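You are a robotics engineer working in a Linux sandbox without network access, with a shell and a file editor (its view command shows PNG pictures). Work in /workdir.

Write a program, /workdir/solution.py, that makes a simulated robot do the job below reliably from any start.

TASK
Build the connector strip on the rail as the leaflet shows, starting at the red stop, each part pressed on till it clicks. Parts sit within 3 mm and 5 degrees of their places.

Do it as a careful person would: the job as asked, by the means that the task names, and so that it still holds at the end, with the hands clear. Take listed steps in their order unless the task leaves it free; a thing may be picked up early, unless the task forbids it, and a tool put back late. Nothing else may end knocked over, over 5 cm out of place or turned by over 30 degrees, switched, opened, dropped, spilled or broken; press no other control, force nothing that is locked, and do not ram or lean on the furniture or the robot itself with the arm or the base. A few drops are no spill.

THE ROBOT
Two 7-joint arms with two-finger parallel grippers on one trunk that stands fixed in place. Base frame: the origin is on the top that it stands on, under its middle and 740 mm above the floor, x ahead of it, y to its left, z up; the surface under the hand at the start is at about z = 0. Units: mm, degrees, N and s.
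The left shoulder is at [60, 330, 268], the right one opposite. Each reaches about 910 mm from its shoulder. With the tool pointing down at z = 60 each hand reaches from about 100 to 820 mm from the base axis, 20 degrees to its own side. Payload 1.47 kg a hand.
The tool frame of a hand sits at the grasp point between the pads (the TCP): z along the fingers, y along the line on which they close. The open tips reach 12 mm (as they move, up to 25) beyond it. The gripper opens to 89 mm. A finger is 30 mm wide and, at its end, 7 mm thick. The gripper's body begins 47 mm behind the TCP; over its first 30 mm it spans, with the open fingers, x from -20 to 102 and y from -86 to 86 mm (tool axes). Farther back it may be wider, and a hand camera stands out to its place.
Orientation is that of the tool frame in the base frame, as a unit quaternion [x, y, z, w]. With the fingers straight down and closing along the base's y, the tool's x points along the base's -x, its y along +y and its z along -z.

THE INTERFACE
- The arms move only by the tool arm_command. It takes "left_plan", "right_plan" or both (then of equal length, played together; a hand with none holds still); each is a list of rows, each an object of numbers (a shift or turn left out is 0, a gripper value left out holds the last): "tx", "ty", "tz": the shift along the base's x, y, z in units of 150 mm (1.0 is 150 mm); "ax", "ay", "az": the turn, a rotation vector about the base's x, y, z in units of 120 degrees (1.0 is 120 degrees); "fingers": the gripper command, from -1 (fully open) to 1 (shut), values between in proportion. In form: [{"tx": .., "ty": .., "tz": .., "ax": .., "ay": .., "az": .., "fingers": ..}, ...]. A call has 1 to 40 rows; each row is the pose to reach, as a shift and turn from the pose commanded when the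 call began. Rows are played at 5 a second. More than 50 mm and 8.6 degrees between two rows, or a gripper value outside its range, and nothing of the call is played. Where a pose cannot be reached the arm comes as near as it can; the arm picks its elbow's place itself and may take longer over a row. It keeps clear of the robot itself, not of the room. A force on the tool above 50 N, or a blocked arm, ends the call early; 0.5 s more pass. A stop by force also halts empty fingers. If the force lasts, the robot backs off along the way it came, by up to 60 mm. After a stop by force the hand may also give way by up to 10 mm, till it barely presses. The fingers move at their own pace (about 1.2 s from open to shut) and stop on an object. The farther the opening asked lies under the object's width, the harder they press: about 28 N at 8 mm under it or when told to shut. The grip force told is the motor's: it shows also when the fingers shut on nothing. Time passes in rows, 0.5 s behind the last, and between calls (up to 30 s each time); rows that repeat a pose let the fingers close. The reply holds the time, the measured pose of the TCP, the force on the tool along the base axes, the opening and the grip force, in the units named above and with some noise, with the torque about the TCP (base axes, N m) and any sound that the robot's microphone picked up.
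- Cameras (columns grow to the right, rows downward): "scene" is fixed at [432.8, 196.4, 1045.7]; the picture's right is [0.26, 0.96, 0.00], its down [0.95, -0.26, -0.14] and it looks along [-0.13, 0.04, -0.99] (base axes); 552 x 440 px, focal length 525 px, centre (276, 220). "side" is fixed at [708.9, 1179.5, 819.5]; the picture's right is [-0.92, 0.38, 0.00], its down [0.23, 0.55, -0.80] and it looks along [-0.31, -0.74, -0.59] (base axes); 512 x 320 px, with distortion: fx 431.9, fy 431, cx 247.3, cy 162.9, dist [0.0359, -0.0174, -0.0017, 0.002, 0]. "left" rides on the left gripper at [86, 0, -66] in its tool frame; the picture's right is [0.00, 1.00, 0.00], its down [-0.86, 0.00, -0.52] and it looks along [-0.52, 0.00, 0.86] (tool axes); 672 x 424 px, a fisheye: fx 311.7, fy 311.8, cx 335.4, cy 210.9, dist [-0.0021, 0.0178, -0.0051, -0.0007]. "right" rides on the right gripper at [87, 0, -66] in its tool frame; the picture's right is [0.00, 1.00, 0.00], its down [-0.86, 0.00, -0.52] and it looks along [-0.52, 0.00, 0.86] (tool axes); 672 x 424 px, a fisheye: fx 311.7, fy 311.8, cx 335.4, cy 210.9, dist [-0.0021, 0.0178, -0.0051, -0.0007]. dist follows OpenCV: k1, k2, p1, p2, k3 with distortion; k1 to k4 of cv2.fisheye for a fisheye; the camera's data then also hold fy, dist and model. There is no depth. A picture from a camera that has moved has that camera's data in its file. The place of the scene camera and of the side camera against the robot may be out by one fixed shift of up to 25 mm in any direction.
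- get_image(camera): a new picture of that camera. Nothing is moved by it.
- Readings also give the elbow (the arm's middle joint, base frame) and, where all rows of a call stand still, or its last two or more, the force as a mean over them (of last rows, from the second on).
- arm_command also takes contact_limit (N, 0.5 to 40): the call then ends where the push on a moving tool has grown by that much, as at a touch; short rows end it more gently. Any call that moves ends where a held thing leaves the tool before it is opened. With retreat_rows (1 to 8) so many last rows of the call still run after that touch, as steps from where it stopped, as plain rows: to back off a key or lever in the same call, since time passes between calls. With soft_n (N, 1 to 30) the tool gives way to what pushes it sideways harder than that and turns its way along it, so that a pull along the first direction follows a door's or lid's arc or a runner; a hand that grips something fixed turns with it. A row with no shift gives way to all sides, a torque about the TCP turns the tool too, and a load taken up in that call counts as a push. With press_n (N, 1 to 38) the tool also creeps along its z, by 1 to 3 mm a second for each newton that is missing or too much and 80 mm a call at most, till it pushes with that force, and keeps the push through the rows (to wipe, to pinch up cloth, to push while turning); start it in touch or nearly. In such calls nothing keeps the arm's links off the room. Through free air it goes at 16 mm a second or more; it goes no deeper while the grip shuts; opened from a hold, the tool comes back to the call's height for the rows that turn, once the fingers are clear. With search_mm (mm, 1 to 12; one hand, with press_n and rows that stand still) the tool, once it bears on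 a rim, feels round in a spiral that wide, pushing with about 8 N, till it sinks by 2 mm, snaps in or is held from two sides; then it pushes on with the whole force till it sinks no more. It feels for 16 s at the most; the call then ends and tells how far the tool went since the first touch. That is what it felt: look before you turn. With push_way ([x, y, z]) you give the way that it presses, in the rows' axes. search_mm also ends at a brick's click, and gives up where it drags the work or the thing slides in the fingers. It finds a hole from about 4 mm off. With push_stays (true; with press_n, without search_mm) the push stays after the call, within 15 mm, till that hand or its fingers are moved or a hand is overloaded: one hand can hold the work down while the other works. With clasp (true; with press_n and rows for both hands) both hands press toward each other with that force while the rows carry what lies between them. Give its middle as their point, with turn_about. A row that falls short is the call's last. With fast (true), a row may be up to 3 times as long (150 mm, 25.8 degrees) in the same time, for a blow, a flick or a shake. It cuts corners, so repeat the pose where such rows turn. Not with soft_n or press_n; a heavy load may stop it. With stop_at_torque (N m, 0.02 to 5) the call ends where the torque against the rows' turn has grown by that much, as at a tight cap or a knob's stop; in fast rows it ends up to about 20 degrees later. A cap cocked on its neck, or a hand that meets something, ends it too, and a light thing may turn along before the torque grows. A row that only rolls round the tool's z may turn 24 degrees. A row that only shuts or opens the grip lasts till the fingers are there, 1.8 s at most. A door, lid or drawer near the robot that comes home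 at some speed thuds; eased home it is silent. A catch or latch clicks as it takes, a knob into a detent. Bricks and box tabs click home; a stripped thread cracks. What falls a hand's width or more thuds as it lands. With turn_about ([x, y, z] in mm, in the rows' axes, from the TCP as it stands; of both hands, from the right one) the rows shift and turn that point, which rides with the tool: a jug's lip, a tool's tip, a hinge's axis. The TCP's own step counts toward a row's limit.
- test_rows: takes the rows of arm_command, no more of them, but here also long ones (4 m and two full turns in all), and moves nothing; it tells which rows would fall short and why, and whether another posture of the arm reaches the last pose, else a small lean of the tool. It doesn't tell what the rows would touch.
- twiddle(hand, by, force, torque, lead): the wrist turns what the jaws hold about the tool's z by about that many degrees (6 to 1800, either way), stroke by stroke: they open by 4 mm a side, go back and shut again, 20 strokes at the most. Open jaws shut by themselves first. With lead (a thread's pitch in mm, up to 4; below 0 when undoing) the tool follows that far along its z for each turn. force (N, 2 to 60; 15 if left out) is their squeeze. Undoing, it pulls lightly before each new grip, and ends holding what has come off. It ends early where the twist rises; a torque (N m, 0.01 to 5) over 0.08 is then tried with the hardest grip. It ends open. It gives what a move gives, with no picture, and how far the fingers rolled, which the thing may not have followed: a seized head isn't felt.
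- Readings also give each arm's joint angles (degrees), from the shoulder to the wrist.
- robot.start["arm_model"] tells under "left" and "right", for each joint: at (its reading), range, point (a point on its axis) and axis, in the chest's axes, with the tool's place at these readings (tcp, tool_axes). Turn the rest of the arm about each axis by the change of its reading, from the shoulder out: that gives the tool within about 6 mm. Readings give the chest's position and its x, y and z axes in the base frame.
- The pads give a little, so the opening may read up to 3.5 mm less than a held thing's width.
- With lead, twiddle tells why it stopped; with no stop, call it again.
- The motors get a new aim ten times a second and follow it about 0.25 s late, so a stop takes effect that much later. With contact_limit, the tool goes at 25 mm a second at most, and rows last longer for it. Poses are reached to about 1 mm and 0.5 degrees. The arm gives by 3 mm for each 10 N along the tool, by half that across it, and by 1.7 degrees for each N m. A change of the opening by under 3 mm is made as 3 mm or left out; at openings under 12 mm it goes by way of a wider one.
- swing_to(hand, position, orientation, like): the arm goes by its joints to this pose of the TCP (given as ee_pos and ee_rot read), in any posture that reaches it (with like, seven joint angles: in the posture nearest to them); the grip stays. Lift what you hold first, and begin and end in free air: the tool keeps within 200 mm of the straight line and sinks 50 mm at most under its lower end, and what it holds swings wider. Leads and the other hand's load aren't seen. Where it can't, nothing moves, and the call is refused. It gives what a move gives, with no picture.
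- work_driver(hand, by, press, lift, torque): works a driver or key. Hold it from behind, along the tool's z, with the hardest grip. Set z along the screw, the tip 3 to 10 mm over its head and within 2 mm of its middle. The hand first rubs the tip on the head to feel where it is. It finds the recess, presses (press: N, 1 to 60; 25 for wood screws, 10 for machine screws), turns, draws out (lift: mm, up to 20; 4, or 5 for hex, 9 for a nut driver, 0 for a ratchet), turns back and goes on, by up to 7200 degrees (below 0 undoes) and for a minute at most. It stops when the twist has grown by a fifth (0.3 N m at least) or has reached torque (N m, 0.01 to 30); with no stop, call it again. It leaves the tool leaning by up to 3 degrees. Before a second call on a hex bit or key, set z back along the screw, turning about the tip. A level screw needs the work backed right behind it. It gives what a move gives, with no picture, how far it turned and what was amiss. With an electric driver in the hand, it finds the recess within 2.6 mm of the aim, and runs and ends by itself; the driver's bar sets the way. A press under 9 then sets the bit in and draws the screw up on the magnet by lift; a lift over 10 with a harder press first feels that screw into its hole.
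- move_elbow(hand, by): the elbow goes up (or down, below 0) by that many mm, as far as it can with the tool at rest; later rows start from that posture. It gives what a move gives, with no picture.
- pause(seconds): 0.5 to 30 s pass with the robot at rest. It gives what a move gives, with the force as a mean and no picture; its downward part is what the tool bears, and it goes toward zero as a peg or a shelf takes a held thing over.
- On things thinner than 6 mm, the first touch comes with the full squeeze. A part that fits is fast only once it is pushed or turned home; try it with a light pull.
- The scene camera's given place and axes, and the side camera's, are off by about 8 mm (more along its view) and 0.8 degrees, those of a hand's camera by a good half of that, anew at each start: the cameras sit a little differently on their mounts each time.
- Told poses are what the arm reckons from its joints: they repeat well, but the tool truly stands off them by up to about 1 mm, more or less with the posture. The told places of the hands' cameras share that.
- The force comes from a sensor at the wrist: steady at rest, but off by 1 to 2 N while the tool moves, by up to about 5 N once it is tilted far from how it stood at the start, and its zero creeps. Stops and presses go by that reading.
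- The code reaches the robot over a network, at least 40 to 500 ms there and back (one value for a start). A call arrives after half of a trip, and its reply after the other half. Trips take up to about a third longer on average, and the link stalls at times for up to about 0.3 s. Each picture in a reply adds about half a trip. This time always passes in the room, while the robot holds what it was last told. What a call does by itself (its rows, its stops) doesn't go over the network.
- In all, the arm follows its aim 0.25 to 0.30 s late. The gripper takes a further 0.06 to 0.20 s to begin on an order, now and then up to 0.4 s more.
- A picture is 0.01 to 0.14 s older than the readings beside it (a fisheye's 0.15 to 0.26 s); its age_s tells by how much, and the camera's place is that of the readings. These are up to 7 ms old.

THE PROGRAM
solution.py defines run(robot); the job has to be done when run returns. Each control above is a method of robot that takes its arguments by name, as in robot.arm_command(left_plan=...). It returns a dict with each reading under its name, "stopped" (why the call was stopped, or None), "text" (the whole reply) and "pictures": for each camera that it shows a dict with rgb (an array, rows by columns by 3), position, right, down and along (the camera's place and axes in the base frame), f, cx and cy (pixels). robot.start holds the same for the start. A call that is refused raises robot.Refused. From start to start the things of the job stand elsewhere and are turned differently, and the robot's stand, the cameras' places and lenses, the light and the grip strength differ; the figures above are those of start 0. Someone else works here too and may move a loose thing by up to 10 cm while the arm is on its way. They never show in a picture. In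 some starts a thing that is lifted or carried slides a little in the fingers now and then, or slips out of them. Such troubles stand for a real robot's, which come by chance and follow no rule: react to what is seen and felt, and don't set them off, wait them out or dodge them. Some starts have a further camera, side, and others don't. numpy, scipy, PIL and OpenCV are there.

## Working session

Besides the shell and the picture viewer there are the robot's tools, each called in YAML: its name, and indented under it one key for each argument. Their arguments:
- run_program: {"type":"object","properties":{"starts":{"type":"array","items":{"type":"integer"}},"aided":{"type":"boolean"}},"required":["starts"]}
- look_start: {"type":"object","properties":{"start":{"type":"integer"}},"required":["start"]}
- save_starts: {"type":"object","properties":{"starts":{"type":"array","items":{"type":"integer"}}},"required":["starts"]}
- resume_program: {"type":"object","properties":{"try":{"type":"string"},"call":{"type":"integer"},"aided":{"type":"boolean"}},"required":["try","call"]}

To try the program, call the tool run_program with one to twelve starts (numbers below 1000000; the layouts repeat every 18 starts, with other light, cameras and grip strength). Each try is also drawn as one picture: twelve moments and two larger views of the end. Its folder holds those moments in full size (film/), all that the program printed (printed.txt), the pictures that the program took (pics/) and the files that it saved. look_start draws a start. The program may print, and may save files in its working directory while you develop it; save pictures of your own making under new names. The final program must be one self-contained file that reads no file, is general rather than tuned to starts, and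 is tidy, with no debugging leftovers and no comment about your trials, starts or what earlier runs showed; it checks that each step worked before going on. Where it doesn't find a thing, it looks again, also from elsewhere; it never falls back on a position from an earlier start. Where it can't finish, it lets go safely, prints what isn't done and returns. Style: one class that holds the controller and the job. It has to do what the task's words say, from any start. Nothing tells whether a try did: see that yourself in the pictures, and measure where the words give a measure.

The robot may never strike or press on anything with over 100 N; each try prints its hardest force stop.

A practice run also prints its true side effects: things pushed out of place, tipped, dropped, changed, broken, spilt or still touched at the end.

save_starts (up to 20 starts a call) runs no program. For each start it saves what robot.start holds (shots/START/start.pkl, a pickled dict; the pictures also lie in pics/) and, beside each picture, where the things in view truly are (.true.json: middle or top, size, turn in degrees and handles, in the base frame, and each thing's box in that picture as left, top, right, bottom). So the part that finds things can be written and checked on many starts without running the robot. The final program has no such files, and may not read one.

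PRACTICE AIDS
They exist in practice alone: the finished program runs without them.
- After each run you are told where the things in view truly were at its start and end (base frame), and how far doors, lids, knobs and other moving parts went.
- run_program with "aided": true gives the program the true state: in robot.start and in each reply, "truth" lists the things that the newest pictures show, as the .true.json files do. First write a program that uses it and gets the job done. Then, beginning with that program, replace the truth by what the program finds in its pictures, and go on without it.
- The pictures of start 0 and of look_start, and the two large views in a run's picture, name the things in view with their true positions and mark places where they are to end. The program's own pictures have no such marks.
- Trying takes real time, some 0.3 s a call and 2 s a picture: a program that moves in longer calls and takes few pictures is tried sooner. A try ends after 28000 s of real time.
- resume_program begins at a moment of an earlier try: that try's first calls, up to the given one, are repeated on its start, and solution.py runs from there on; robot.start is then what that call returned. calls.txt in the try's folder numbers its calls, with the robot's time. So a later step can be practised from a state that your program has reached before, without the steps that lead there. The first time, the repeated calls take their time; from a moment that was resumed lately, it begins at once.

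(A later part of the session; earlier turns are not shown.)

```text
truly, at the start (base frame, mm): end clamp middle [308.0, 506.0, 6.0], turned 139.0 degrees; phase terminal middle [11.0, 134.0, 8.0], turned 168.0 degrees; phase terminal middle [373.0, 384.0, 8.0], turned -179.0 degrees; phase terminal middle [278.0, 354.0, 8.0], turned -30.0 degrees; partition plate middle [293.0, 85.0, 34.0], turned -90.0 degrees; neutral terminal middle [375.0, -82.0, 8.0], turned 127.0 degrees; neutral terminal middle [222.0, 496.0, 8.0], turned -68.0 degrees; earth terminal middle [369.0, 215.0, 8.0], turned -95.0 degrees; earth terminal middle [138.0, 234.0, 26.0], turned 174.0 degrees; end clamp middle [376.0, -195.0, 6.0], turned 15.0 degrees; plug-in bridge middle [261.0, 192.0, 4.0], turned 45.0 degrees; plug-in bridge middle [86.0, 106.0, 4.0], turned 159.0 degrees; marker tag middle [154.0, -149.0, 6.0], turned 71.0 degrees; leaflet middle [546.0, 132.0, 133.0], turned -85.0 degrees
truly, at the end (base frame, mm): end clamp middle [308.0, 506.0, 6.0], turned 139.0 degrees; phase terminal middle [11.0, 134.0, 8.0], turned 168.0 degrees; phase terminal middle [373.0, 384.0, 8.0], turned -179.0 degrees; phase terminal middle [278.0, 354.0, 8.0], turned -30.0 degrees; partition plate middle [293.0, 85.0, 34.0], turned -90.0 degrees; neutral terminal middle [375.0, -82.0, 8.0], turned 127.0 degrees; neutral terminal middle [222.0, 496.0, 8.0], turned -68.0 degrees; earth terminal middle [369.0, 215.0, 8.0], turned -95.0 degrees; earth terminal middle [138.0, 234.0, 26.0], turned 174.0 degrees; end clamp middle [376.0, -195.0, 6.0], turned 15.0 degrees; plug-in bridge middle [261.0, 192.0, 4.0], turned 45.0 degrees; plug-in bridge middle [86.0, 106.0, 4.0], turned 159.0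 degrees; marker tag middle [154.0, -149.0, 6.0], turned 71.0 degrees; leaflet middle [546.0, 132.0, 133.0], turned -85.0 degrees
   locate (400, 600, 180) [ 581.2 -157.5    0. ] rv[ 0.   0.  96.4] 0.38
   locate (400, 600, 180) [690.  534.6   0. ] rv[  -0.    -0.  -100.3] 0.37
   locate (400, 600, 180) [186.  190.2   0. ] rv[ -0.   -0.  -92.9] 0.80
   locate (300, 160, 40) [448.2 128.9   0. ] rv[  0.    0.  -85.3] 0.96
   locate (60, 60, 10) [194.7 196.9   0. ] rv[ -0.   -0.  -91.4] 0.70
[24 t38 r34] 5 calibrated left [-0.7  0.4 -4.8] rv[ 0.4  0.2 -0.3] rail [195.6 199.8  -0. ] rv[  0.    0.  -89.9]
   locate (300, 250, 90) [294.8   1.5  -0. ] rv[ -0.   -0.  -90.4] 0.92
[41 t68 r71] WANTED []
[41 t68 r71]    partition plate [292.9  85.8  33.5] u [0. 0. 1.] mark 1.00 reach 100
[41 t68 r71]    neutral terminal [375.6 -81.9   7.5] u [-0.62  0.79  0.  ] mark 0.92 reach 323
[41 t68 r71]    blue bridge [ 85.9 105.7   4. ] u [ 0.35  0.94 -0.  ] mark 0.80 reach 400
[41 t68 r71]    earth terminal [368.8 214.1   7.5] u [-0.08 -1.    0.  ] mark 0.79 reach 446
[41 t68 r71]    phase terminal [ 10.3 134.1   7.5] u [-0.98  0.22 -0.  ] mark 0.87 reach 452
[41 t68 r71]    red bridge [260.8 191.6   4. ] u [ 0.7  -0.72  0.  ] mark 0.79 reach 410
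[41 t68 r71]    end clamp [ 376.2 -194.6    6. ] u [ 0.97  0.26 -0.  ] mark 0.74 reach 286
[41 t68 r71]    neutral terminal [221.2 497.3   7.5] u [ 0.37 -0.93  0.  ] mark 0.88 reach 516
[41 t68 r71]    marker tag [ 154.9 -148.3    5.5] u [-0.32 -0.95 -0.  ] mark 0.95 reach 406
[41 t68 r71]    phase terminal [373.3 386.    7.5] u [-1.   -0.02 -0.  ] mark 0.89 reach 507
[41 t68 r71]    end clamp [307.9 505.2   6. ] u [-0.75  0.66 -0.  ] mark 0.77 reach 360
[41 t68 r71]    phase terminal [279.2 353.2   7.5] u [ 0.87 -0.49 -0.  ] mark 0.93 reach 313
[41 t68 r71]    earth terminal [139.1 234.9  25.5] u [ 0. -0.  1.] mark 0.73 reach 389
[72 t124 r117] 6 calibrated right [ 2.3 -2.  -0.8] rv[-0.3 -0.5  0.4] rail [194.2 199.2  -0.4] rv[  0.   0. -90.]

start 24: the program ran to its end; ended at 125 s after 63 calls; force stops 0; side effects: none; picture: runs/022_start24/film.png
truly, at the start (base frame, mm): end clamp middle [105.0, 139.0, 6.0], turned 152.0 degrees; phase terminal middle [100.0, -226.0, 8.0], turned -132.0 degrees; phase terminal middle [262.0, 129.0, 8.0], turned -80.0 degrees; phase terminal middle [345.0, 202.0, 8.0], turned 123.0 degrees; partition plate middle [293.0, -215.0, 34.0], turned -90.0 degrees; neutral terminal middle [185.0, -401.0, 8.0], turned -32.0 degrees; neutral terminal middle [332.0, -16.0, 8.0], turned 112.0 degrees; earth terminal middle [362.0, -122.0, 8.0], turned -165.0 degrees; earth terminal middle [425.0, -404.0, 8.0], turned -63.0 degrees; end clamp middle [361.0, -301.0, 6.0], turned -163.0 degrees; plug-in bridge middle [83.0, -119.0, 4.0], turned -135.0 degrees; plug-in bridge middle [242.0, -58.0, 8.0], turned 74.0 degrees; marker tag middle [192.0, -470.0, 6.0], turned 84.0 degrees; leaflet middle [550.0, -29.0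, 133.0], turned -100.0 degrees
truly, at the end (base frame, mm): end clamp middle [105.0, 139.0, 6.0], turned 152.0 degrees; phase terminal middle [100.0, -226.0, 8.0], turned -132.0 degrees; phase terminal middle [262.0, 129.0, 8.0], turned -80.0 degrees; phase terminal middle [345.0, 202.0, 8.0], turned 123.0 degrees; partition plate middle [293.0, -215.0, 34.0], turned -90.0 degrees; neutral terminal middle [185.0, -401.0, 8.0], turned -32.0 degrees; neutral terminal middle [332.0, -16.0, 8.0], turned 112.0 degrees; earth terminal middle [362.0, -122.0, 8.0], turned -165.0 degrees; earth terminal middle [425.0, -404.0, 8.0], turned -63.0 degrees; end clamp middle [361.0, -301.0, 6.0], turned -163.0 degrees; plug-in bridge middle [83.0, -119.0, 4.0], turned -135.0 degrees; plug-in bridge middle [242.0, -58.0, 8.0], turned 74.0 degrees; marker tag middle [192.0, -470.0, 6.0], turned 84.0 degrees; leaflet middle [550.0, -29.0, 133.0], turned -100.0 degrees
   locate (400, 600, 180) [ 277.9 -274.7    0. ] rv[ 0.   0.  90.4] 0.35
   locate (400, 600, 180) [ 276.4 -308.9    0. ] rv[ 0.  0. 89.] 0.30
   locate (400, 600, 180) [167.8 -77.9   0. ] rv[  0.    0.  -89.7] 0.81
   locate (300, 160, 40) [453.7 -15.3   0. ] rv[ -0.   -0.  -99.5] 0.92
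   locate (60, 60, 10) [ 197.7 -104.1    0. ] rv[  0.    0.  -89.5] 0.84
[25 t49 r44] 6 calibrated right [ 0.1  2.3 -5.2] rv[-0.4  0.3  0. ] rail [194.6 -99.7  -0.1] rv[  0.   0. -90.]
   locate (300, 250, 90) [ 291.6 -298.8   -0.1] rv[  0.    0.  -89.6] 0.92
[34 t67 r81] WANTED []
[34 t67 r81]    partition plate [ 292.2 -213.9   33.4] u [0. 0. 1.] mark 1.00 reach 100
[34 t67 r81]    earth terminal [ 361.7 -121.7    7.5] u [-0.97 -0.26  0.  ] mark 0.91 reach 322
[34 t67 r81]    phase terminal [  99.1 -225.7    7.5] u [-0.66 -0.75 -0.  ] mark 0.81 reach 362
[34 t67 r81]    red bridge [  82.9 -118.9    4. ] u [-0.71  0.71 -0.  ] mark 0.91 reach 348
[34 t67 r81]    end clamp [ 360.3 -300.5    6. ] u [-0.96 -0.29  0.  ] mark 0.86 reach 206
[34 t67 r81]    neutral terminal [ 185.  -400.9    7.5] u [ 0.85 -0.52  0.  ] mark 0.87 reach 243
[34 t67 r81]    earth terminal [ 424.4 -403.8    7.5] u [ 0.46 -0.89 -0.  ] mark 0.94 reach 256
[34 t67 r81]    marker tag [ 191.1 -469.7    5.5] u [-0.11 -0.99 -0.  ] mark 0.92 reach 278
[34 t67 r81]    end clamp [104.7 139.2   6. ] u [-0.88  0.48  0.  ] mark 0.76 reach 349
[34 t67 r81]    blue bridge [241.2 -57.6   4. ] u [ 0.96 -0.3  -0.  ] mark 0.78 reach 321
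[34 t67 r81]    neutral terminal [331.8 -15.8   7.5] u [-0.38  0.93  0.  ] mark 0.85 reach 341
[34 t67 r81]    phase terminal [261.4 130.7   7.5] u [ 0.17 -0.98  0.  ] mark 0.92 reach 342
[34 t67 r81]    phase terminal [344.8 204.    7.5] u [-0.55  0.83 -0.  ] mark 0.88 reach 398
[63 t124 r123] 5 calibrated left [-4.2 -0.2 -3.1] rv[-0.7  0.3 -0.4] rail [ 195.7 -100.1   -0.1] rv[  0.    0.  -89.9]

start 25: the program ran to its end; ended at 100 s after 65 calls; force stops 0; side effects: none; picture: runs/022_start25/film.png
truly, at the start (base frame, mm): end clamp middle [539.0, 345.0, 6.0], turned -36.0 degrees; phase terminal middle [395.0, 104.0, 8.0], turned 26.0 degrees; phase terminal middle [478.0, 295.0, 8.0], turned 154.0 degrees; phase terminal middle [298.0, 389.0, 8.0], turned 75.0 degrees; partition plate middle [267.0, 65.0, 34.0], turned -135.0 degrees; neutral terminal middle [114.0, 55.0, 8.0], turned 149.0 degrees; neutral terminal middle [464.0, 154.0, 8.0], turned 55.0 degrees; earth terminal middle [431.0, 370.0, 8.0], turned 158.0 degrees; earth terminal middle [52.0, 123.0, 8.0], turned -162.0 degrees; end clamp middle [400.0, 228.0, 6.0], turned 37.0 degrees; plug-in bridge middle [253.0, 316.0, 4.0], turned -8.0 degrees; plug-in bridge middle [191.0, -144.0, 4.0], turned 115.0 degrees; marker tag middle [287.0, 108.0, 7.0], turned 45.0 degrees; leaflet middle [553.0, -14.0, 133.0], turned -142.0 degrees
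truly, at the end (base frame, mm): end clamp middle [539.0, 345.0, 6.0], turned -36.0 degrees; phase terminal middle [395.0, 104.0, 8.0], turned 26.0 degrees; phase terminal middle [478.0, 295.0, 8.0], turned 154.0 degrees; phase terminal middle [298.0, 389.0, 8.0], turned 75.0 degrees; partition plate middle [267.0, 65.0, 34.0], turned -135.0 degrees; neutral terminal middle [114.0, 55.0, 8.0], turned 149.0 degrees; neutral terminal middle [464.0, 154.0, 8.0], turned 55.0 degrees; earth terminal middle [431.0, 370.0, 8.0], turned 158.0 degrees; earth terminal middle [52.0, 123.0, 8.0], turned -162.0 degrees; end clamp middle [400.0, 228.0, 6.0], turned 37.0 degrees; plug-in bridge middle [253.0, 316.0, 4.0], turned -8.0 degrees; plug-in bridge middle [191.0, -144.0, 4.0], turned 115.0 degrees; marker tag middle [287.0, 108.0, 7.0], turned 45.0 degrees; leaflet middle [553.0, -14.0, 133.0], turned -142.0 degrees
   locate (400, 600, 180) [275.6 214.3   0. ] rv[  -0.    -0.  -135.3] 0.92
   locate (300, 160, 40) [491.9  61.9   0. ] rv[  -0.   -0. -142.] 0.99
   locate (60, 60, 10) [275.7 220.3   0. ] rv[  -0.   -0. -135.] 0.82
[22 t29 r30] 6 calibrated left [ 1.1  1.7 -0.3] rv[-0.3  0.  -0.8] rail [279.3 215.5   0.5] rv[  -0.    -0.  -134.5]
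   locate (300, 250, 90) [207.1   4.9   0.5] rv[  -0.    -0.  -134.7] 0.98
[40 t57 r80] WANTED []
[40 t57 r80]    partition plate [267.2  66.7  34. ] u [0. 0. 1.] mark 1.00 reach 100
[40 t57 r80]    neutral terminal [113.3  53.6   7.5] u [-0.86  0.51 -0.  ] mark 0.97 reach 347
[40 t57 r80]    blue bridge [ 192.7 -143.8    4. ] u [0.9  0.43 0.  ] mark 0.81 reach 390
[40 t57 r80]    neutral terminal [463.7 156.7   7.5] u [0.56 0.83 0.  ] mark 0.90 reach 419
[40 t57 r80]    phase terminal [295.2 391.5   7.5] u [ 0.24  0.97 -0.  ] mark 0.90 reach 467
[40 t57 r80]    marker tag [287.  109.2   5.5] u [ 0.63 -0.78 -0.  ] mark 0.86 reach 340
[40 t57 r80]    phase terminal [394.9 105.8   7.5] u [ 0.9   0.44 -0.  ] mark 0.90 reach 376
[40 t57 r80]    red bridge [249.5 308.8  13.5] u [-0. -0. -1.] mark 0.88 reach 409
[40 t57 r80]    phase terminal [478.  298.2   7.5] u [-0.91  0.42  0.  ] mark 0.87 reach 437
[40 t57 r80]    end clamp [397.8 227.7   6. ] u [ 0.79  0.61 -0.  ] mark 0.77 reach 391
[40 t57 r80]    earth terminal [426.9 369.6   7.5] u [-0.93  0.36  0.  ] mark 0.79 reach 492
[40 t57 r80]    earth terminal [ 52.4 123.2   7.5] u [-0.94 -0.34  0.  ] mark 0.91 reach 320
[40 t57 r80]    end clamp [539.1 344.6   6. ] u [ 0.81 -0.58 -0.  ] mark 0.81 reach 329
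[65 t100 r116] 7 calibrated right [-1.6  0.8 -5.2] rv[0.2 0.1 0.3] rail [280.  213.5  -0.3] rv[  -0.    -0.  -134.9]

start 26: the program ran to its end; ended at 116 s after 67 calls; force stops 0; side effects: none; picture: runs/022_start26/film.png
truly, at the start (base frame, mm): end clamp middle [349.0, 163.0, 6.0], turned 42.0 degrees; phase terminal middle [371.0, 278.0, 8.0], turned -23.0 degrees; phase terminal middle [292.0, 369.0, 8.0], turned -148.0 degrees; phase terminal middle [270.0, 255.0, 8.0], turned 176.0 degrees; partition plate middle [293.0, 85.0, 34.0], turned -90.0 degrees; neutral terminal middle [109.0, -26.0, 8.0], turned 94.0 degrees; neutral terminal middle [280.0, 587.0, 8.0], turned 27.0 degrees; earth terminal middle [69.0, 168.0, 26.0], turned 3.0 degrees; earth terminal middle [386.0, -67.0, 8.0], turned -73.0 degrees; end clamp middle [138.0, -113.0, 6.0], turned 111.0 degrees; plug-in bridge middle [398.0, 39.0, 4.0], turned 162.0 degrees; plug-in bridge middle [238.0, -124.0, 4.0], turned -11.0 degrees; marker tag middle [213.0, 10.0, 6.0], turned -103.0 degrees; leaflet middle [539.0, 303.0, 133.0], turned -86.0 degrees
truly, at the end (base frame, mm): end clamp middle [349.0, 163.0, 6.0], turned 42.0 degrees; phase terminal middle [371.0, 278.0, 8.0], turned -23.0 degrees; phase terminal middle [292.0, 369.0, 8.0], turned -148.0 degrees; phase terminal middle [270.0, 255.0, 8.0], turned 176.0 degrees; partition plate middle [293.0, 85.0, 34.0], turned -90.0 degrees; neutral terminal middle [109.0, -26.0, 8.0], turned 94.0 degrees; neutral terminal middle [280.0, 587.0, 8.0], turned 27.0 degrees; earth terminal middle [69.0, 168.0, 26.0], turned 3.0 degrees; earth terminal middle [386.0, -67.0, 8.0], turned -73.0 degrees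; end clamp middle [138.0, -113.0, 6.0], turned 111.0 degrees; plug-in bridge middle [398.0, 39.0, 4.0], turned 162.0 degrees; plug-in bridge middle [238.0, -124.0, 4.0], turned -11.0 degrees; marker tag middle [213.0, 10.0, 6.0], turned -103.0 degrees; leaflet middle [539.0, 303.0, 133.0], turned -86.0 degrees
   locate (400, 600, 180) [ 759.8 -441.9    0. ] rv[  0.    0.  127.5] 0.39
   locate (400, 600, 180) [ 720.6 -270.3    0. ] rv[  0.    0.  -86.2] 0.30
   locate (400, 600, 180) [183.1 204.4   0. ] rv[ -0.   -0.  -92.1] 0.78
   locate (300, 160, 40) [445.6 296.2   0. ] rv[  0.    0.  -85.5] 0.99
   locate (60, 60, 10) [195.3 199.4   0. ] rv[  0.    0.  -89.4] 0.92
[24 t39 r37] 5 calibrated left [-1.3  2.2 -0.6] rv[0.4 0.  0.5] rail [195.2 199.8   0. ] rv[ -0.   -0.  -90.1]
   locate (300, 250, 90) [292.7   0.8   0. ] rv[ -0.   -0.  -90.4] 0.94
[38 t63 r72] WANTED []
[38 t63 r72]    partition plate [293.   85.9  33.5] u [0. 0. 1.] mark 1.00 reach 100
[38 t63 r72]    neutral terminal [107.2 -25.6   7.5] u [-0.07  1.   -0.  ] mark 0.93 reach 340
[38 t63 r72]    earth terminal [384.7 -67.7   7.5] u [ 0.28 -0.96  0.  ] mark 0.84 reach 326
[38 t63 r72]    marker tag [212.4   9.8   5.5] u [ 0.23  0.97 -0.  ] mark 0.93 reach 320
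[38 t63 r72]    phase terminal [269.3 255.4   7.5] u [-1.    0.06 -0.  ] mark 0.73 reach 460
[38 t63 r72]    phase terminal [371.6 277.7   7.5] u [ 0.91 -0.42  0.  ] mark 0.79 reach 488
[38 t63 r72]    red bridge [396.9  38.7   4. ] u [ 0.32  0.95 -0.  ] mark 0.84 reach 356
[38 t63 r72]    end clamp [ 137.3 -111.9    6. ] u [-0.35  0.94  0.  ] mark 0.83 reach 377
[38 t63 r72]    end clamp [348.6 162.2   6. ] u [ 0.74  0.67 -0.  ] mark 0.78 reach 409
[38 t63 r72]    blue bridge [ 236.6 -124.7    4. ] u [-0.19 -0.98 -0.  ] mark 0.79 reach 412
[38 t63 r72]    earth terminal [ 68.7 169.9  25.5] u [ 0. -0.  1.] mark 0.75 reach 314
[38 t63 r72]    neutral terminal [280.  586.1   7.5] u [ 0.89  0.45 -0.  ] mark 0.91 reach 393
[38 t63 r72]    phase terminal [291.6 368.4   7.5] u [-0.85 -0.53  0.  ] mark 0.96 reach 311
[67 t116 r116] 6 calibrated right [-4.7 -0.4 -7.4] rv[-0.4 -0.   0.3] rail [196.  199.   -0.8] rv[ -0.   -0.  -90.1]

start 27: the program ran to its end; ended at 97 s after 65 calls; force stops 0; side effects: none; picture: runs/022_start27/film.png
truly, at the start (base frame, mm): end clamp middle [460.0, 447.0, 6.0], turned 132.0 degrees; phase terminal middle [465.0, 205.0, 8.0], turned 19.0 degrees; phase terminal middle [539.0, 367.0, 8.0], turned -43.0 degrees; phase terminal middle [585.0, 245.0, 8.0], turned -26.0 degrees; partition plate middle [267.0, 65.0, 34.0], turned -135.0 degrees; neutral terminal middle [113.0, 185.0, 8.0], turned -80.0 degrees; neutral terminal middle [372.0, 387.0, 8.0], turned 82.0 degrees; earth terminal middle [366.0, 102.0, 8.0], turned -5.0 degrees; earth terminal middle [123.0, 76.0, 8.0], turned 43.0 degrees; end clamp middle [5.0, 170.0, 6.0], turned 170.0 degrees; plug-in bridge middle [76.0, -57.0, 4.0], turned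 -82.0 degrees; plug-in bridge middle [207.0, 319.0, 4.0], turned -179.0 degrees; marker tag middle [282.0, -73.0, 6.0], turned 126.0 degrees; leaflet middle [538.0, -37.0, 133.0], turned -137.0 degrees
truly, at the end (base frame, mm): end clamp middle [460.0, 447.0, 6.0], turned 132.0 degrees; phase terminal middle [465.0, 205.0, 8.0], turned 19.0 degrees; phase terminal middle [539.0, 367.0, 8.0], turned -43.0 degrees; phase terminal middle [585.0, 245.0, 8.0], turned -26.0 degrees; partition plate middle [267.0, 65.0, 34.0], turned -135.0 degrees; neutral terminal middle [113.0, 185.0, 8.0], turned -80.0 degrees; neutral terminal middle [372.0, 387.0, 8.0], turned 82.0 degrees; earth terminal middle [366.0, 102.0, 8.0], turned -5.0 degrees; earth terminal middle [123.0, 76.0, 8.0], turned 43.0 degrees; end clamp middle [5.0, 170.0, 6.0], turned 170.0 degrees; plug-in bridge middle [76.0, -57.0, 4.0], turned -82.0 degrees; plug-in bridge middle [207.0, 319.0, 4.0], turned -179.0 degrees; marker tag middle [282.0, -73.0, 6.0], turned 126.0 degrees; leaflet middle [538.0, -37.0, 133.0], turned -137.0 degrees
   locate (400, 600, 180) [280.5 214.1   0. ] rv[  -0.    -0.  -135.3] 0.89
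   locate (300, 160, 40) [475.   35.8   0. ] rv[  -0.    -0.  -136.6] 0.99
   locate (60, 60, 10) [277.2 209.3   0. ] rv[  -0.    -0.  -134.9] 0.95
[22 t28 r32] 6 calibrated left [ 5.8 -1.1 -3. ] rv[ 0.2 -0.2 -0.6] rail [278.9 215.4   1. ] rv[  -0.    -0.  -134.7]
   locate (300, 250, 90) [206.7   4.9   1. ] rv[  -0.    -0.  -135.1] 0.98
[31 t41 r52]    forget record marker tag [538. 352.  15.]
[40 t56 r73] WANTED []
[40 t56 r73]    partition plate [267.   66.1  34.5] u [0. 0. 1.] mark 1.00 reach 100
[40 t56 r73]    neutral terminal [111.  185.8   7.5] u [ 0.17 -0.98  0.  ] mark 0.94 reach 367
[40 t56 r73]    neutral terminal [370.9 389.3   7.5] u [ 0.14  0.99 -0.  ] mark 0.95 reach 484
[40 t56 r73]    earth terminal [121.8  75.4   7.5] u [0.74 0.67 0.  ] mark 0.93 reach 346
[40 t56 r73]    earth terminal [365.4 103.    7.5] u [ 1.   -0.08 -0.  ] mark 0.94 reach 367
[40 t56 r73]    marker tag [281.8 -73.3   5.5] u [ 0.61 -0.79 -0.  ] mark 0.94 reach 371
[40 t56 r73]    red bridge [ 76.1 -57.1   4. ] u [-0.99 -0.14 -0.  ] mark 0.88 reach 384
[40 t56 r73]    phase terminal [465.4 206.4   7.5] u [ 0.94  0.33 -0.  ] mark 0.95 reach 396
[40 t56 r73]    phase terminal [586.9 247.7   7.5] u [ 0.9  -0.43  0.  ] mark 0.90 reach 485
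[40 t56 r73]    end clamp [  3.9 170.    6. ] u [-0.99  0.16 -0.  ] mark 0.79 reach 354
[40 t56 r73]    blue bridge [204.3 319.2   4. ] u [-0.04  1.   -0.  ] mark 0.79 reach 465
[40 t56 r73]    end clamp [459.3 447.6   6. ] u [-0.68  0.73  0.  ] mark 0.76 reach 370
[40 t56 r73]    phase terminal [539.4 368.2   7.5] u [ 0.74 -0.68  0.  ] mark 0.93 reach 408
[65 t97 r110] 7 calibrated right [-2.4  0.7  1.9] rv[-0.   0.2  0.1] rail [279.7 216.   -0.1] rv[  -0.    -0.  -135.1]

start 28: the program ran to its end; ended at 140 s after 71 calls; force stops 0; side effects: none; picture: runs/022_start28/film.png
truly, at the start (base frame, mm): end clamp middle [335.0, 52.0, 6.0], turned 0.0 degrees; phase terminal middle [486.0, 325.0, 8.0], turned -67.0 degrees; phase terminal middle [217.0, 286.0, 8.0], turned -146.0 degrees; phase terminal middle [285.0, 351.0, 8.0], turned -96.0 degrees; partition plate middle [197.0, -6.0, 34.0], turned -135.0 degrees; neutral terminal middle [413.0, 99.0, 8.0], turned 121.0 degrees; neutral terminal middle [255.0, 30.0, 8.0], turned 17.0 degrees; earth terminal middle [421.0, 245.0, 8.0], turned 95.0 degrees; earth terminal middle [-70.0, 83.0, 8.0], turned -68.0 degrees; end clamp middle [8.0, 145.0, 6.0], turned 97.0 degrees; plug-in bridge middle [118.0, 159.0, 4.0], turned 156.0 degrees; plug-in bridge middle [341.0, 170.0, 4.0], turned 48.0 degrees; marker tag middle [136.0, 49.0, 9.0], turned -132.0 degrees; leaflet middle [496.0, -77.0, 133.0], turned -125.0 degrees
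truly, at the end (base frame, mm): end clamp middle [335.0, 52.0, 6.0], turned 0.0 degrees; phase terminal middle [486.0, 325.0, 8.0], turned -67.0 degrees; phase terminal middle [217.0, 286.0, 8.0], turned -146.0 degrees; phase terminal middle [285.0, 351.0, 8.0], turned -96.0 degrees; partition plate middle [197.0, -6.0, 34.0], turned -135.0 degrees; neutral terminal middle [413.0, 99.0, 8.0], turned 121.0 degrees; neutral terminal middle [255.0, 30.0, 8.0], turned 17.0 degrees; earth terminal middle [421.0, 245.0, 8.0], turned 95.0 degrees; earth terminal middle [-70.0, 83.0, 8.0], turned -68.0 degrees; end clamp middle [8.0, 145.0, 6.0], turned 97.0 degrees; plug-in bridge middle [118.0, 159.0, 4.0], turned 156.0 degrees; plug-in bridge middle [341.0, 170.0, 4.0], turned 48.0 degrees; marker tag middle [136.0, 49.0, 9.0], turned -132.0 degrees; leaflet middle [496.0, -77.0, 133.0], turned -125.0 degrees
   locate (400, 600, 180) [ 785.4 -457.3    0. ] rv[  0.    0.  119.2] 0.38
   locate (400, 600, 180) [ 619.8 -385.8    0. ] rv[  0.   0. -62.] 0.58
   locate (400, 600, 180) [227.7 147.2   0. ] rv[  -0.    -0.  -135.8] 0.83
   locate (300, 160, 40) [419.1 -20.2   0. ] rv[  -0.    -0.  -124.8] 0.92
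   locate (60, 60, 10) [206.5 146.5   0. ] rv[  -0.    -0.  -134.6] 0.96
[25 t44 r47] 6 calibrated left [1.  0.4 4.6] rv[-0.  -0.1  0.1] rail [208.8 145.3  -0.2] rv[  -0.   -0. -135.]
   locate (300, 250, 90) [136.7 -65.7  -0.2] rv[  -0.    -0.  -135.6] 1.00
[40 t72 r85] WANTED []
[40 t72 r85]    partition plate [197.2  -4.7  33.3] u [0. 0. 1.] mark 1.00 reach 100
[40 t72 r85]    end clamp [335.3  52.6   6. ] u [ 1.  0. -0.] mark 0.84 reach 327
[40 t72 r85]    neutral terminal [255.5  30.8   7.5] u [ 0.96  0.28 -0.  ] mark 0.91 reach 312
[40 t72 r85]    blue bridge [341.  170.3   4. ] u [ 0.73 -0.69  0.  ] mark 0.82 reach 384
[40 t72 r85]    marker tag [135.3  50.9   5.5] u [-0.58 -0.81 -0.  ] mark 0.79 reach 343
[40 t72 r85]    phase terminal [286.4 351.9   7.5] u [-0.1 -1.   0. ] mark 0.83 reach 518
[40 t72 r85]    phase terminal [217.6 288.3   7.5] u [-0.83 -0.56  0.  ] mark 0.71 reach 470
[40 t72 r85]    red bridge [118.7 159.8   4. ] u [ 0.4   0.92 -0.  ] mark 0.83 reach 402
[40 t72 r85]    neutral terminal [412.8  98.8   7.5] u [-0.52  0.85  0.  ] mark 0.92 reach 324
[40 t72 r85]    earth terminal [421.6 245.5   7.5] u [-0.09  1.    0.  ] mark 0.91 reach 300
[40 t72 r85]    phase terminal [486.3 325.4   7.5] u [ 0.39 -0.92  0.  ] mark 0.95 reach 316
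[40 t72 r85]    end clamp [  9.7 144.7   6. ] u [-0.12  0.99 -0.  ] mark 0.73 reach 494
[40 t72 r85]    earth terminal [-66.3  82.1   7.5] u [ 0.38 -0.93  0.  ] mark 0.72 reach 538
[71 t139 r136] 6 calibrated right [-0.7  2.2  3.9] rv[ 0.4  0.2 -0. ] rail [210.2 144.6  -0.4] rv[  -0.    -0.  -135.1]

start 29: the program ran to its end; ended at 119 s after 73 calls; force stops 0; side effects: none; picture: runs/022_start29/film.png
truly, at the start (base frame, mm): end clamp middle [336.0, 95.0, 6.0], turned 12.0 degrees; phase terminal middle [174.0, 87.0, 8.0], turned -77.0 degrees; phase terminal middle [288.0, 22.0, 8.0], turned 104.0 degrees; phase terminal middle [348.0, 182.0, 8.0], turned -115.0 degrees; partition plate middle [293.0, -215.0, 34.0], turned -90.0 degrees; neutral terminal middle [293.0, -57.0, 8.0], turned 0.0 degrees; neutral terminal middle [385.0, -117.0, 8.0], turned -80.0 degrees; earth terminal middle [120.0, -10.0, 8.0], turned 93.0 degrees; earth terminal middle [2.0, -233.0, 8.0], turned 0.0 degrees; end clamp middle [66.0, -129.0, 6.0], turned 23.0 degrees; plug-in bridge middle [277.0, -136.0, 4.0], turned 101.0 degrees; plug-in bridge middle [113.0, -448.0, 4.0], turned 128.0 degrees; marker tag middle [228.0, -437.0, 6.0], turned 168.0 degrees; leaflet middle [554.0, -2.0, 133.0], turned -83.0 degrees
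truly, at the end (base frame, mm): end clamp middle [336.0, 95.0, 6.0], turned 12.0 degrees; phase terminal middle [174.0, 87.0, 8.0], turned -77.0 degrees; phase terminal middle [288.0, 22.0, 8.0], turned 104.0 degrees; phase terminal middle [348.0, 182.0, 8.0], turned -115.0 degrees; partition plate middle [293.0, -215.0, 34.0], turned -90.0 degrees; neutral terminal middle [293.0, -57.0, 8.0], turned 0.0 degrees; neutral terminal middle [385.0, -117.0, 8.0], turned -80.0 degrees; earth terminal middle [120.0, -10.0, 8.0], turned 93.0 degrees; earth terminal middle [2.0, -233.0, 8.0], turned 0.0 degrees; end clamp middle [66.0, -129.0, 6.0], turned 23.0 degrees; plug-in bridge middle [277.0, -136.0, 4.0], turned 101.0 degrees; plug-in bridge middle [113.0, -448.0, 4.0], turned 128.0 degrees; marker tag middle [228.0, -437.0, 6.0], turned 168.0 degrees; leaflet middle [554.0, -2.0, 133.0], turned -83.0 degrees
   locate (400, 600, 180) [725.7 359.9   0. ] rv[ -0.  -0. -95.] 0.55
   locate (400, 600, 180) [ 573.2 -102.5    0. ] rv[ 0.   0.  98.2] 0.41
   locate (400, 600, 180) [184.5 -81.1   0. ] rv[ -0.   -0.  -90.2] 0.65
   locate (400, 600, 180) [181.  -78.3   0. ] rv[ -0.   -0.  -90.9] 0.88
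   locate (300, 160, 40) [460.9 -19.8   0. ] rv[  0.    0.  -81.6] 0.98
   locate (60, 60, 10) [ 201.2 -101.2    0. ] rv[  0.    0.  -89.9] 0.97
[30 t45 r49] 6 calibrated right [ 4.7 -4.4  6.6] rv[-0.  -0.1  0.3] rail [194.9 -98.9  -0.7] rv[  0.   0. -90.]
   locate (300, 250, 90) [ 293.  -299.4   -0.7] rv[  0.    0.  -89.7] 0.94
[45 t68 r79] WANTED []
[45 t68 r79]    partition plate [ 292.5 -213.8   32.8] u [0. 0. 1.] mark 1.00 reach 100
[45 t68 r79]    neutral terminal [292.5 -56.2   7.5] u [ 1.    0.01 -0.  ] mark 0.96 reach 294
[45 t68 r79]    neutral terminal [ 384.7 -116.     7.5] u [ 0.17 -0.99 -0.  ] mark 0.94 reach 316
[45 t68 r79]    blue bridge [ 113.  -446.4    4. ] u [0.76 0.64 0.  ] mark 0.74 reach 460
[45 t68 r79]    red bridge [ 277.3 -134.6    4. ] u [ 0.98  0.19 -0.  ] mark 0.88 reach 290
[45 t68 r79]    marker tag [ 228.2 -436.     5.5] u [ 0.98 -0.19  0.  ] mark 0.91 reach 237
[45 t68 r79]    end clamp [  66.3 -127.9    6. ] u [0.92 0.39 0.  ] mark 0.80 reach 343
[45 t68 r79]    end clamp [335.4  95.6   6. ] u [ 0.98  0.21 -0.  ] mark 0.72 reach 342
[45 t68 r79]    earth terminal [120.6  -8.3   7.5] u [-0.03  1.    0.  ] mark 0.90 reach 303
[45 t68 r79]    phase terminal [173.8  88.    7.5] u [ 0.22 -0.98 -0.  ] mark 0.96 reach 307
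[45 t68 r79]    phase terminal [288.1  23.6   7.5] u [-0.24  0.97 -0.  ] mark 0.88 reach 311
[45 t68 r79]    phase terminal [348.3 183.1   7.5] u [-0.41 -0.91 -0.  ] mark 0.92 reach 381
[45 t68 r79]    earth terminal [   0.9 -231.7    7.5] u [ 1. -0. -0.] mark 0.90 reach 329
[73 t119 r116] 5 calibrated left [-1.5 -2.6  1.7] rv[-0.1 -0.   0.2] rail [ 195.7 -101.7   -0.6] rv[  0.    0.  -89.6]

start 30: the program ran to its end; ended at 125 s after 69 calls; force stops 0; side effects: none; picture: runs/022_start30/film.png
truly, at the start (base frame, mm): end clamp middle [237.0, 374.0, 6.0], turned -136.0 degrees; phase terminal middle [136.0, 442.0, 8.0], turned -77.0 degrees; phase terminal middle [71.0, 222.0, 8.0], turned 75.0 degrees; phase terminal middle [277.0, 519.0, 8.0], turned -119.0 degrees; partition plate middle [293.0, 85.0, 34.0], turned -90.0 degrees; neutral terminal middle [296.0, 294.0, 8.0], turned -79.0 degrees; neutral terminal middle [384.0, 310.0, 8.0], turned 86.0 degrees; earth terminal middle [32.0, 131.0, 8.0], turned 140.0 degrees; earth terminal middle [288.0, -194.0, 8.0], turned 94.0 degrees; end clamp middle [143.0, -82.0, 6.0], turned 88.0 degrees; plug-in bridge middle [398.0, 86.0, 4.0], turned -90.0 degrees; plug-in bridge middle [160.0, 39.0, 4.0], turned -167.0 degrees; marker tag middle [375.0, -45.0, 6.0], turned -65.0 degrees; leaflet middle [563.0, 148.0, 133.0], turned -79.0 degrees
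truly, at the end (base frame, mm): end clamp middle [237.0, 374.0, 6.0], turned -136.0 degrees; phase terminal middle [136.0, 442.0, 8.0], turned -77.0 degrees; phase terminal middle [71.0, 222.0, 8.0], turned 75.0 degrees; phase terminal middle [277.0, 519.0, 8.0], turned -119.0 degrees; partition plate middle [293.0, 85.0, 34.0], turned -90.0 degrees; neutral terminal middle [296.0, 294.0, 8.0], turned -79.0 degrees; neutral terminal middle [384.0, 310.0, 8.0], turned 86.0 degrees; earth terminal middle [32.0, 131.0, 8.0], turned 140.0 degrees; earth terminal middle [288.0, -194.0, 8.0], turned 94.0 degrees; end clamp middle [143.0, -82.0, 6.0], turned 88.0 degrees; plug-in bridge middle [398.0, 86.0, 4.0], turned -90.0 degrees; plug-in bridge middle [160.0, 39.0, 4.0], turned -167.0 degrees; marker tag middle [375.0, -45.0, 6.0], turned -65.0 degrees; leaflet middle [563.0, 148.0, 133.0], turned -79.0 degrees
   locate (400, 600, 180) [739.1  83.7   0. ] rv[ -0.   -0.  -91.4] 0.29
   locate (400, 600, 180) [288.8  12.5   0. ] rv[ 0.   0.  90.3] 0.39
   locate (400, 600, 180) [176.3 198.2   0. ] rv[  0.   0. -90.] 0.87
   locate (300, 160, 40) [468.  134.4   0. ] rv[  0.   0. -82.] 0.82
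   locate (60, 60, 10) [193.  207.3   0. ] rv[  0.   0. -90.] 0.93
[28 t48 r44] 6 calibrated left [-3.4  2.9  9.7] rv[ 0.  -0.2 -0.2] rail [195.3 199.9   0.5] rv[  0.   0. -90.]
   locate (300, 250, 90) [292.3   6.9   0.5] rv[  0.    0.  -89.2] 0.89
[40 t70 r93] WANTED []
[40 t70 r93]    partition plate [291.7  86.2  34. ] u [0. 0. 1.] mark 1.00 reach 100
[40 t70 r93]    end clamp [143.1 -82.5   6. ] u [0.05 1.   0.  ] mark 0.78 reach 377
[40 t70 r93]    neutral terminal [383.6 310.5   7.5] u [ 0.05  1.   -0.  ] mark 0.94 reach 434
[40 t70 r93]    neutral terminal [295.9 294.4   7.5] u [ 0.19 -0.98  0.  ] mark 0.86 reach 431
[40 t70 r93]    blue bridge [159.6  39.7   4. ] u [-0.23  0.97 -0.  ] mark 0.84 reach 365
[40 t70 r93]    earth terminal [ 30.6 131.2   7.5] u [-0.76  0.65 -0.  ] mark 0.85 reach 471
[40 t70 r93]    phase terminal [ 69.1 222.9   7.5] u [0.26 0.97 0.  ] mark 0.89 reach 483
[40 t70 r93]    red bridge [396.9  86.1   4. ] u [-1. -0.  0.] mark 0.85 reach 308
[40 t70 r93]    earth terminal [ 287.7 -193.5    7.5] u [-0.06  1.    0.  ] mark 0.83 reach 272
[40 t70 r93]    phase terminal [133.6 442.7   7.5] u [ 0.21 -0.98 -0.  ] mark 0.88 reach 398
[40 t70 r93]    marker tag [375.5 -44.7   5.5] u [-0.43  0.9   0.  ] mark 0.94 reach 410
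[40 t70 r93]    end clamp [236.9 373.9   6. ] u [-0.72 -0.7  -0.  ] mark 0.79 reach 353
[40 t70 r93]    phase terminal [276.2 518.3   7.5] u [-0.46 -0.89  0.  ] mark 0.81 reach 356
[69 t125 r134] 6 calibrated right [  1.3   3.  -10.2] rv[ 0.5  0.1 -0.2] rail [194.7 199.1  -0.3] rv[ -0.   -0.  -90.1]

start 31: the program ran to its end; ended at 101 s after 68 calls; force stops 0; side effects: none; picture: runs/022_start31/film.png
truly, at the start (base frame, mm): end clamp middle [265.0, 404.0, 6.0], turned -93.0 degrees; phase terminal middle [290.0, 293.0, 8.0], turned 138.0 degrees; phase terminal middle [142.0, 464.0, 8.0], turned -172.0 degrees; phase terminal middle [283.0, 497.0, 8.0], turned 164.0 degrees; partition plate middle [293.0, 85.0, 34.0], turned -90.0 degrees; neutral terminal middle [374.0, 285.0, 8.0], turned 177.0 degrees; neutral terminal middle [483.0, 402.0, 8.0], turned 0.0 degrees; earth terminal middle [391.0, 383.0, 8.0], turned -85.0 degrees; earth terminal middle [261.0, -218.0, 8.0], turned 125.0 degrees; end clamp middle [156.0, -43.0, 6.0], turned -70.0 degrees; plug-in bridge middle [158.0, 360.0, 4.0], turned -83.0 degrees; plug-in bridge middle [217.0, -113.0, 4.0], turned -126.0 degrees; marker tag middle [362.0, 215.0, 6.0], turned 19.0 degrees; leaflet middle [535.0, 117.0, 133.0], turned -87.0 degrees
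truly, at the end (base frame, mm): end clamp middle [265.0, 404.0, 6.0], turned -93.0 degrees; phase terminal middle [290.0, 293.0, 8.0], turned 138.0 degrees; phase terminal middle [142.0, 464.0, 8.0], turned -172.0 degrees; phase terminal middle [283.0, 497.0, 8.0], turned 164.0 degrees; partition plate middle [293.0, 85.0, 34.0], turned -90.0 degrees; neutral terminal middle [374.0, 285.0, 8.0], turned 177.0 degrees; neutral terminal middle [483.0, 402.0, 8.0], turned 0.0 degrees; earth terminal middle [391.0, 383.0, 8.0], turned -85.0 degrees; earth terminal middle [261.0, -218.0, 8.0], turned 125.0 degrees; end clamp middle [156.0, -43.0, 6.0], turned -70.0 degrees; plug-in bridge middle [158.0, 360.0, 4.0], turned -83.0 degrees; plug-in bridge middle [217.0, -113.0, 4.0], turned -126.0 degrees; marker tag middle [362.0, 215.0, 6.0], turned 19.0 degrees; leaflet middle [535.0, 117.0, 133.0], turned -87.0 degrees
   locate (400, 600, 180) [192.8 227.1   0. ] rv[  0.    0.  -89.7] 0.85
   locate (300, 160, 40) [436.  113.3   0. ] rv[  0.    0.  -87.5] 0.91
   locate (60, 60, 10) [189.8 202.8   0. ] rv[ -0.   -0.  -90.4] 0.87
[21 t31 r30] 6 calibrated left [-1.8  0.4 -2.2] rv[-0.4  0.3  0.1] rail [195.3 200.8  -0.3] rv[  0.    0.  -89.8]
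   locate (300, 250, 90) [293.5   0.8  -0.3] rv[  0.    0.  -89.5] 0.94
[39 t56 r78] WANTED []
[39 t56 r78]    partition plate [292.7  86.4  33.2] u [0. 0. 1.] mark 1.00 reach 100
[39 t56 r78]    earth terminal [ 261.5 -216.4    7.5] u [-0.57  0.82  0.  ] mark 0.75 reach 509
[39 t56 r78]    blue bridge [ 216.7 -113.1    4. ] u [-0.8  0.6 -0. ] mark 0.85 reach 233
[39 t56 r78]    end clamp [156.9 -42.2   6. ] u [ 0.33 -0.94 -0.  ] mark 0.75 reach 438
[39 t56 r78]    marker tag [362.2 216.6   5.5] u [-0.95 -0.32  0.  ] mark 0.86 reach 312
[39 t56 r78]    neutral terminal [483.5 403.8   7.5] u [1.   0.01 0.  ] mark 0.97 reach 348
[39 t56 r78]    earth terminal [391.  384.    7.5] u [ 0.07 -1.    0.  ] mark 0.92 reach 317
[39 t56 r78]    phase terminal [283.  498.8   7.5] u [-0.96  0.27 -0.  ] mark 0.93 reach 352
[39 t56 r78]    phase terminal [140.9 465.5   7.5] u [-0.99 -0.14  0.  ] mark 0.93 reach 385
[39 t56 r78]    phase terminal [290.  293.7   7.5] u [-0.74  0.67  0.  ] mark 0.89 reach 312
[39 t56 r78]    red bridge [157.7 360.6   4. ] u [-0.99 -0.11 -0.  ] mark 0.88 reach 356
[39 t56 r78]    end clamp [264.7 404.    6. ] u [-0.04 -1.    0.  ] mark 0.80 reach 373
[39 t56 r78]    neutral terminal [373.4 285.8   7.5] u [-1.    0.04  0.  ] mark 0.86 reach 332
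[68 t101 r116] 7 calibrated right [ 0.8 -1.5  5.2] rv[-0.2  0.4 -0.4] rail [195.8 199.8   0.1] rv[  0.   0. -90.]
```

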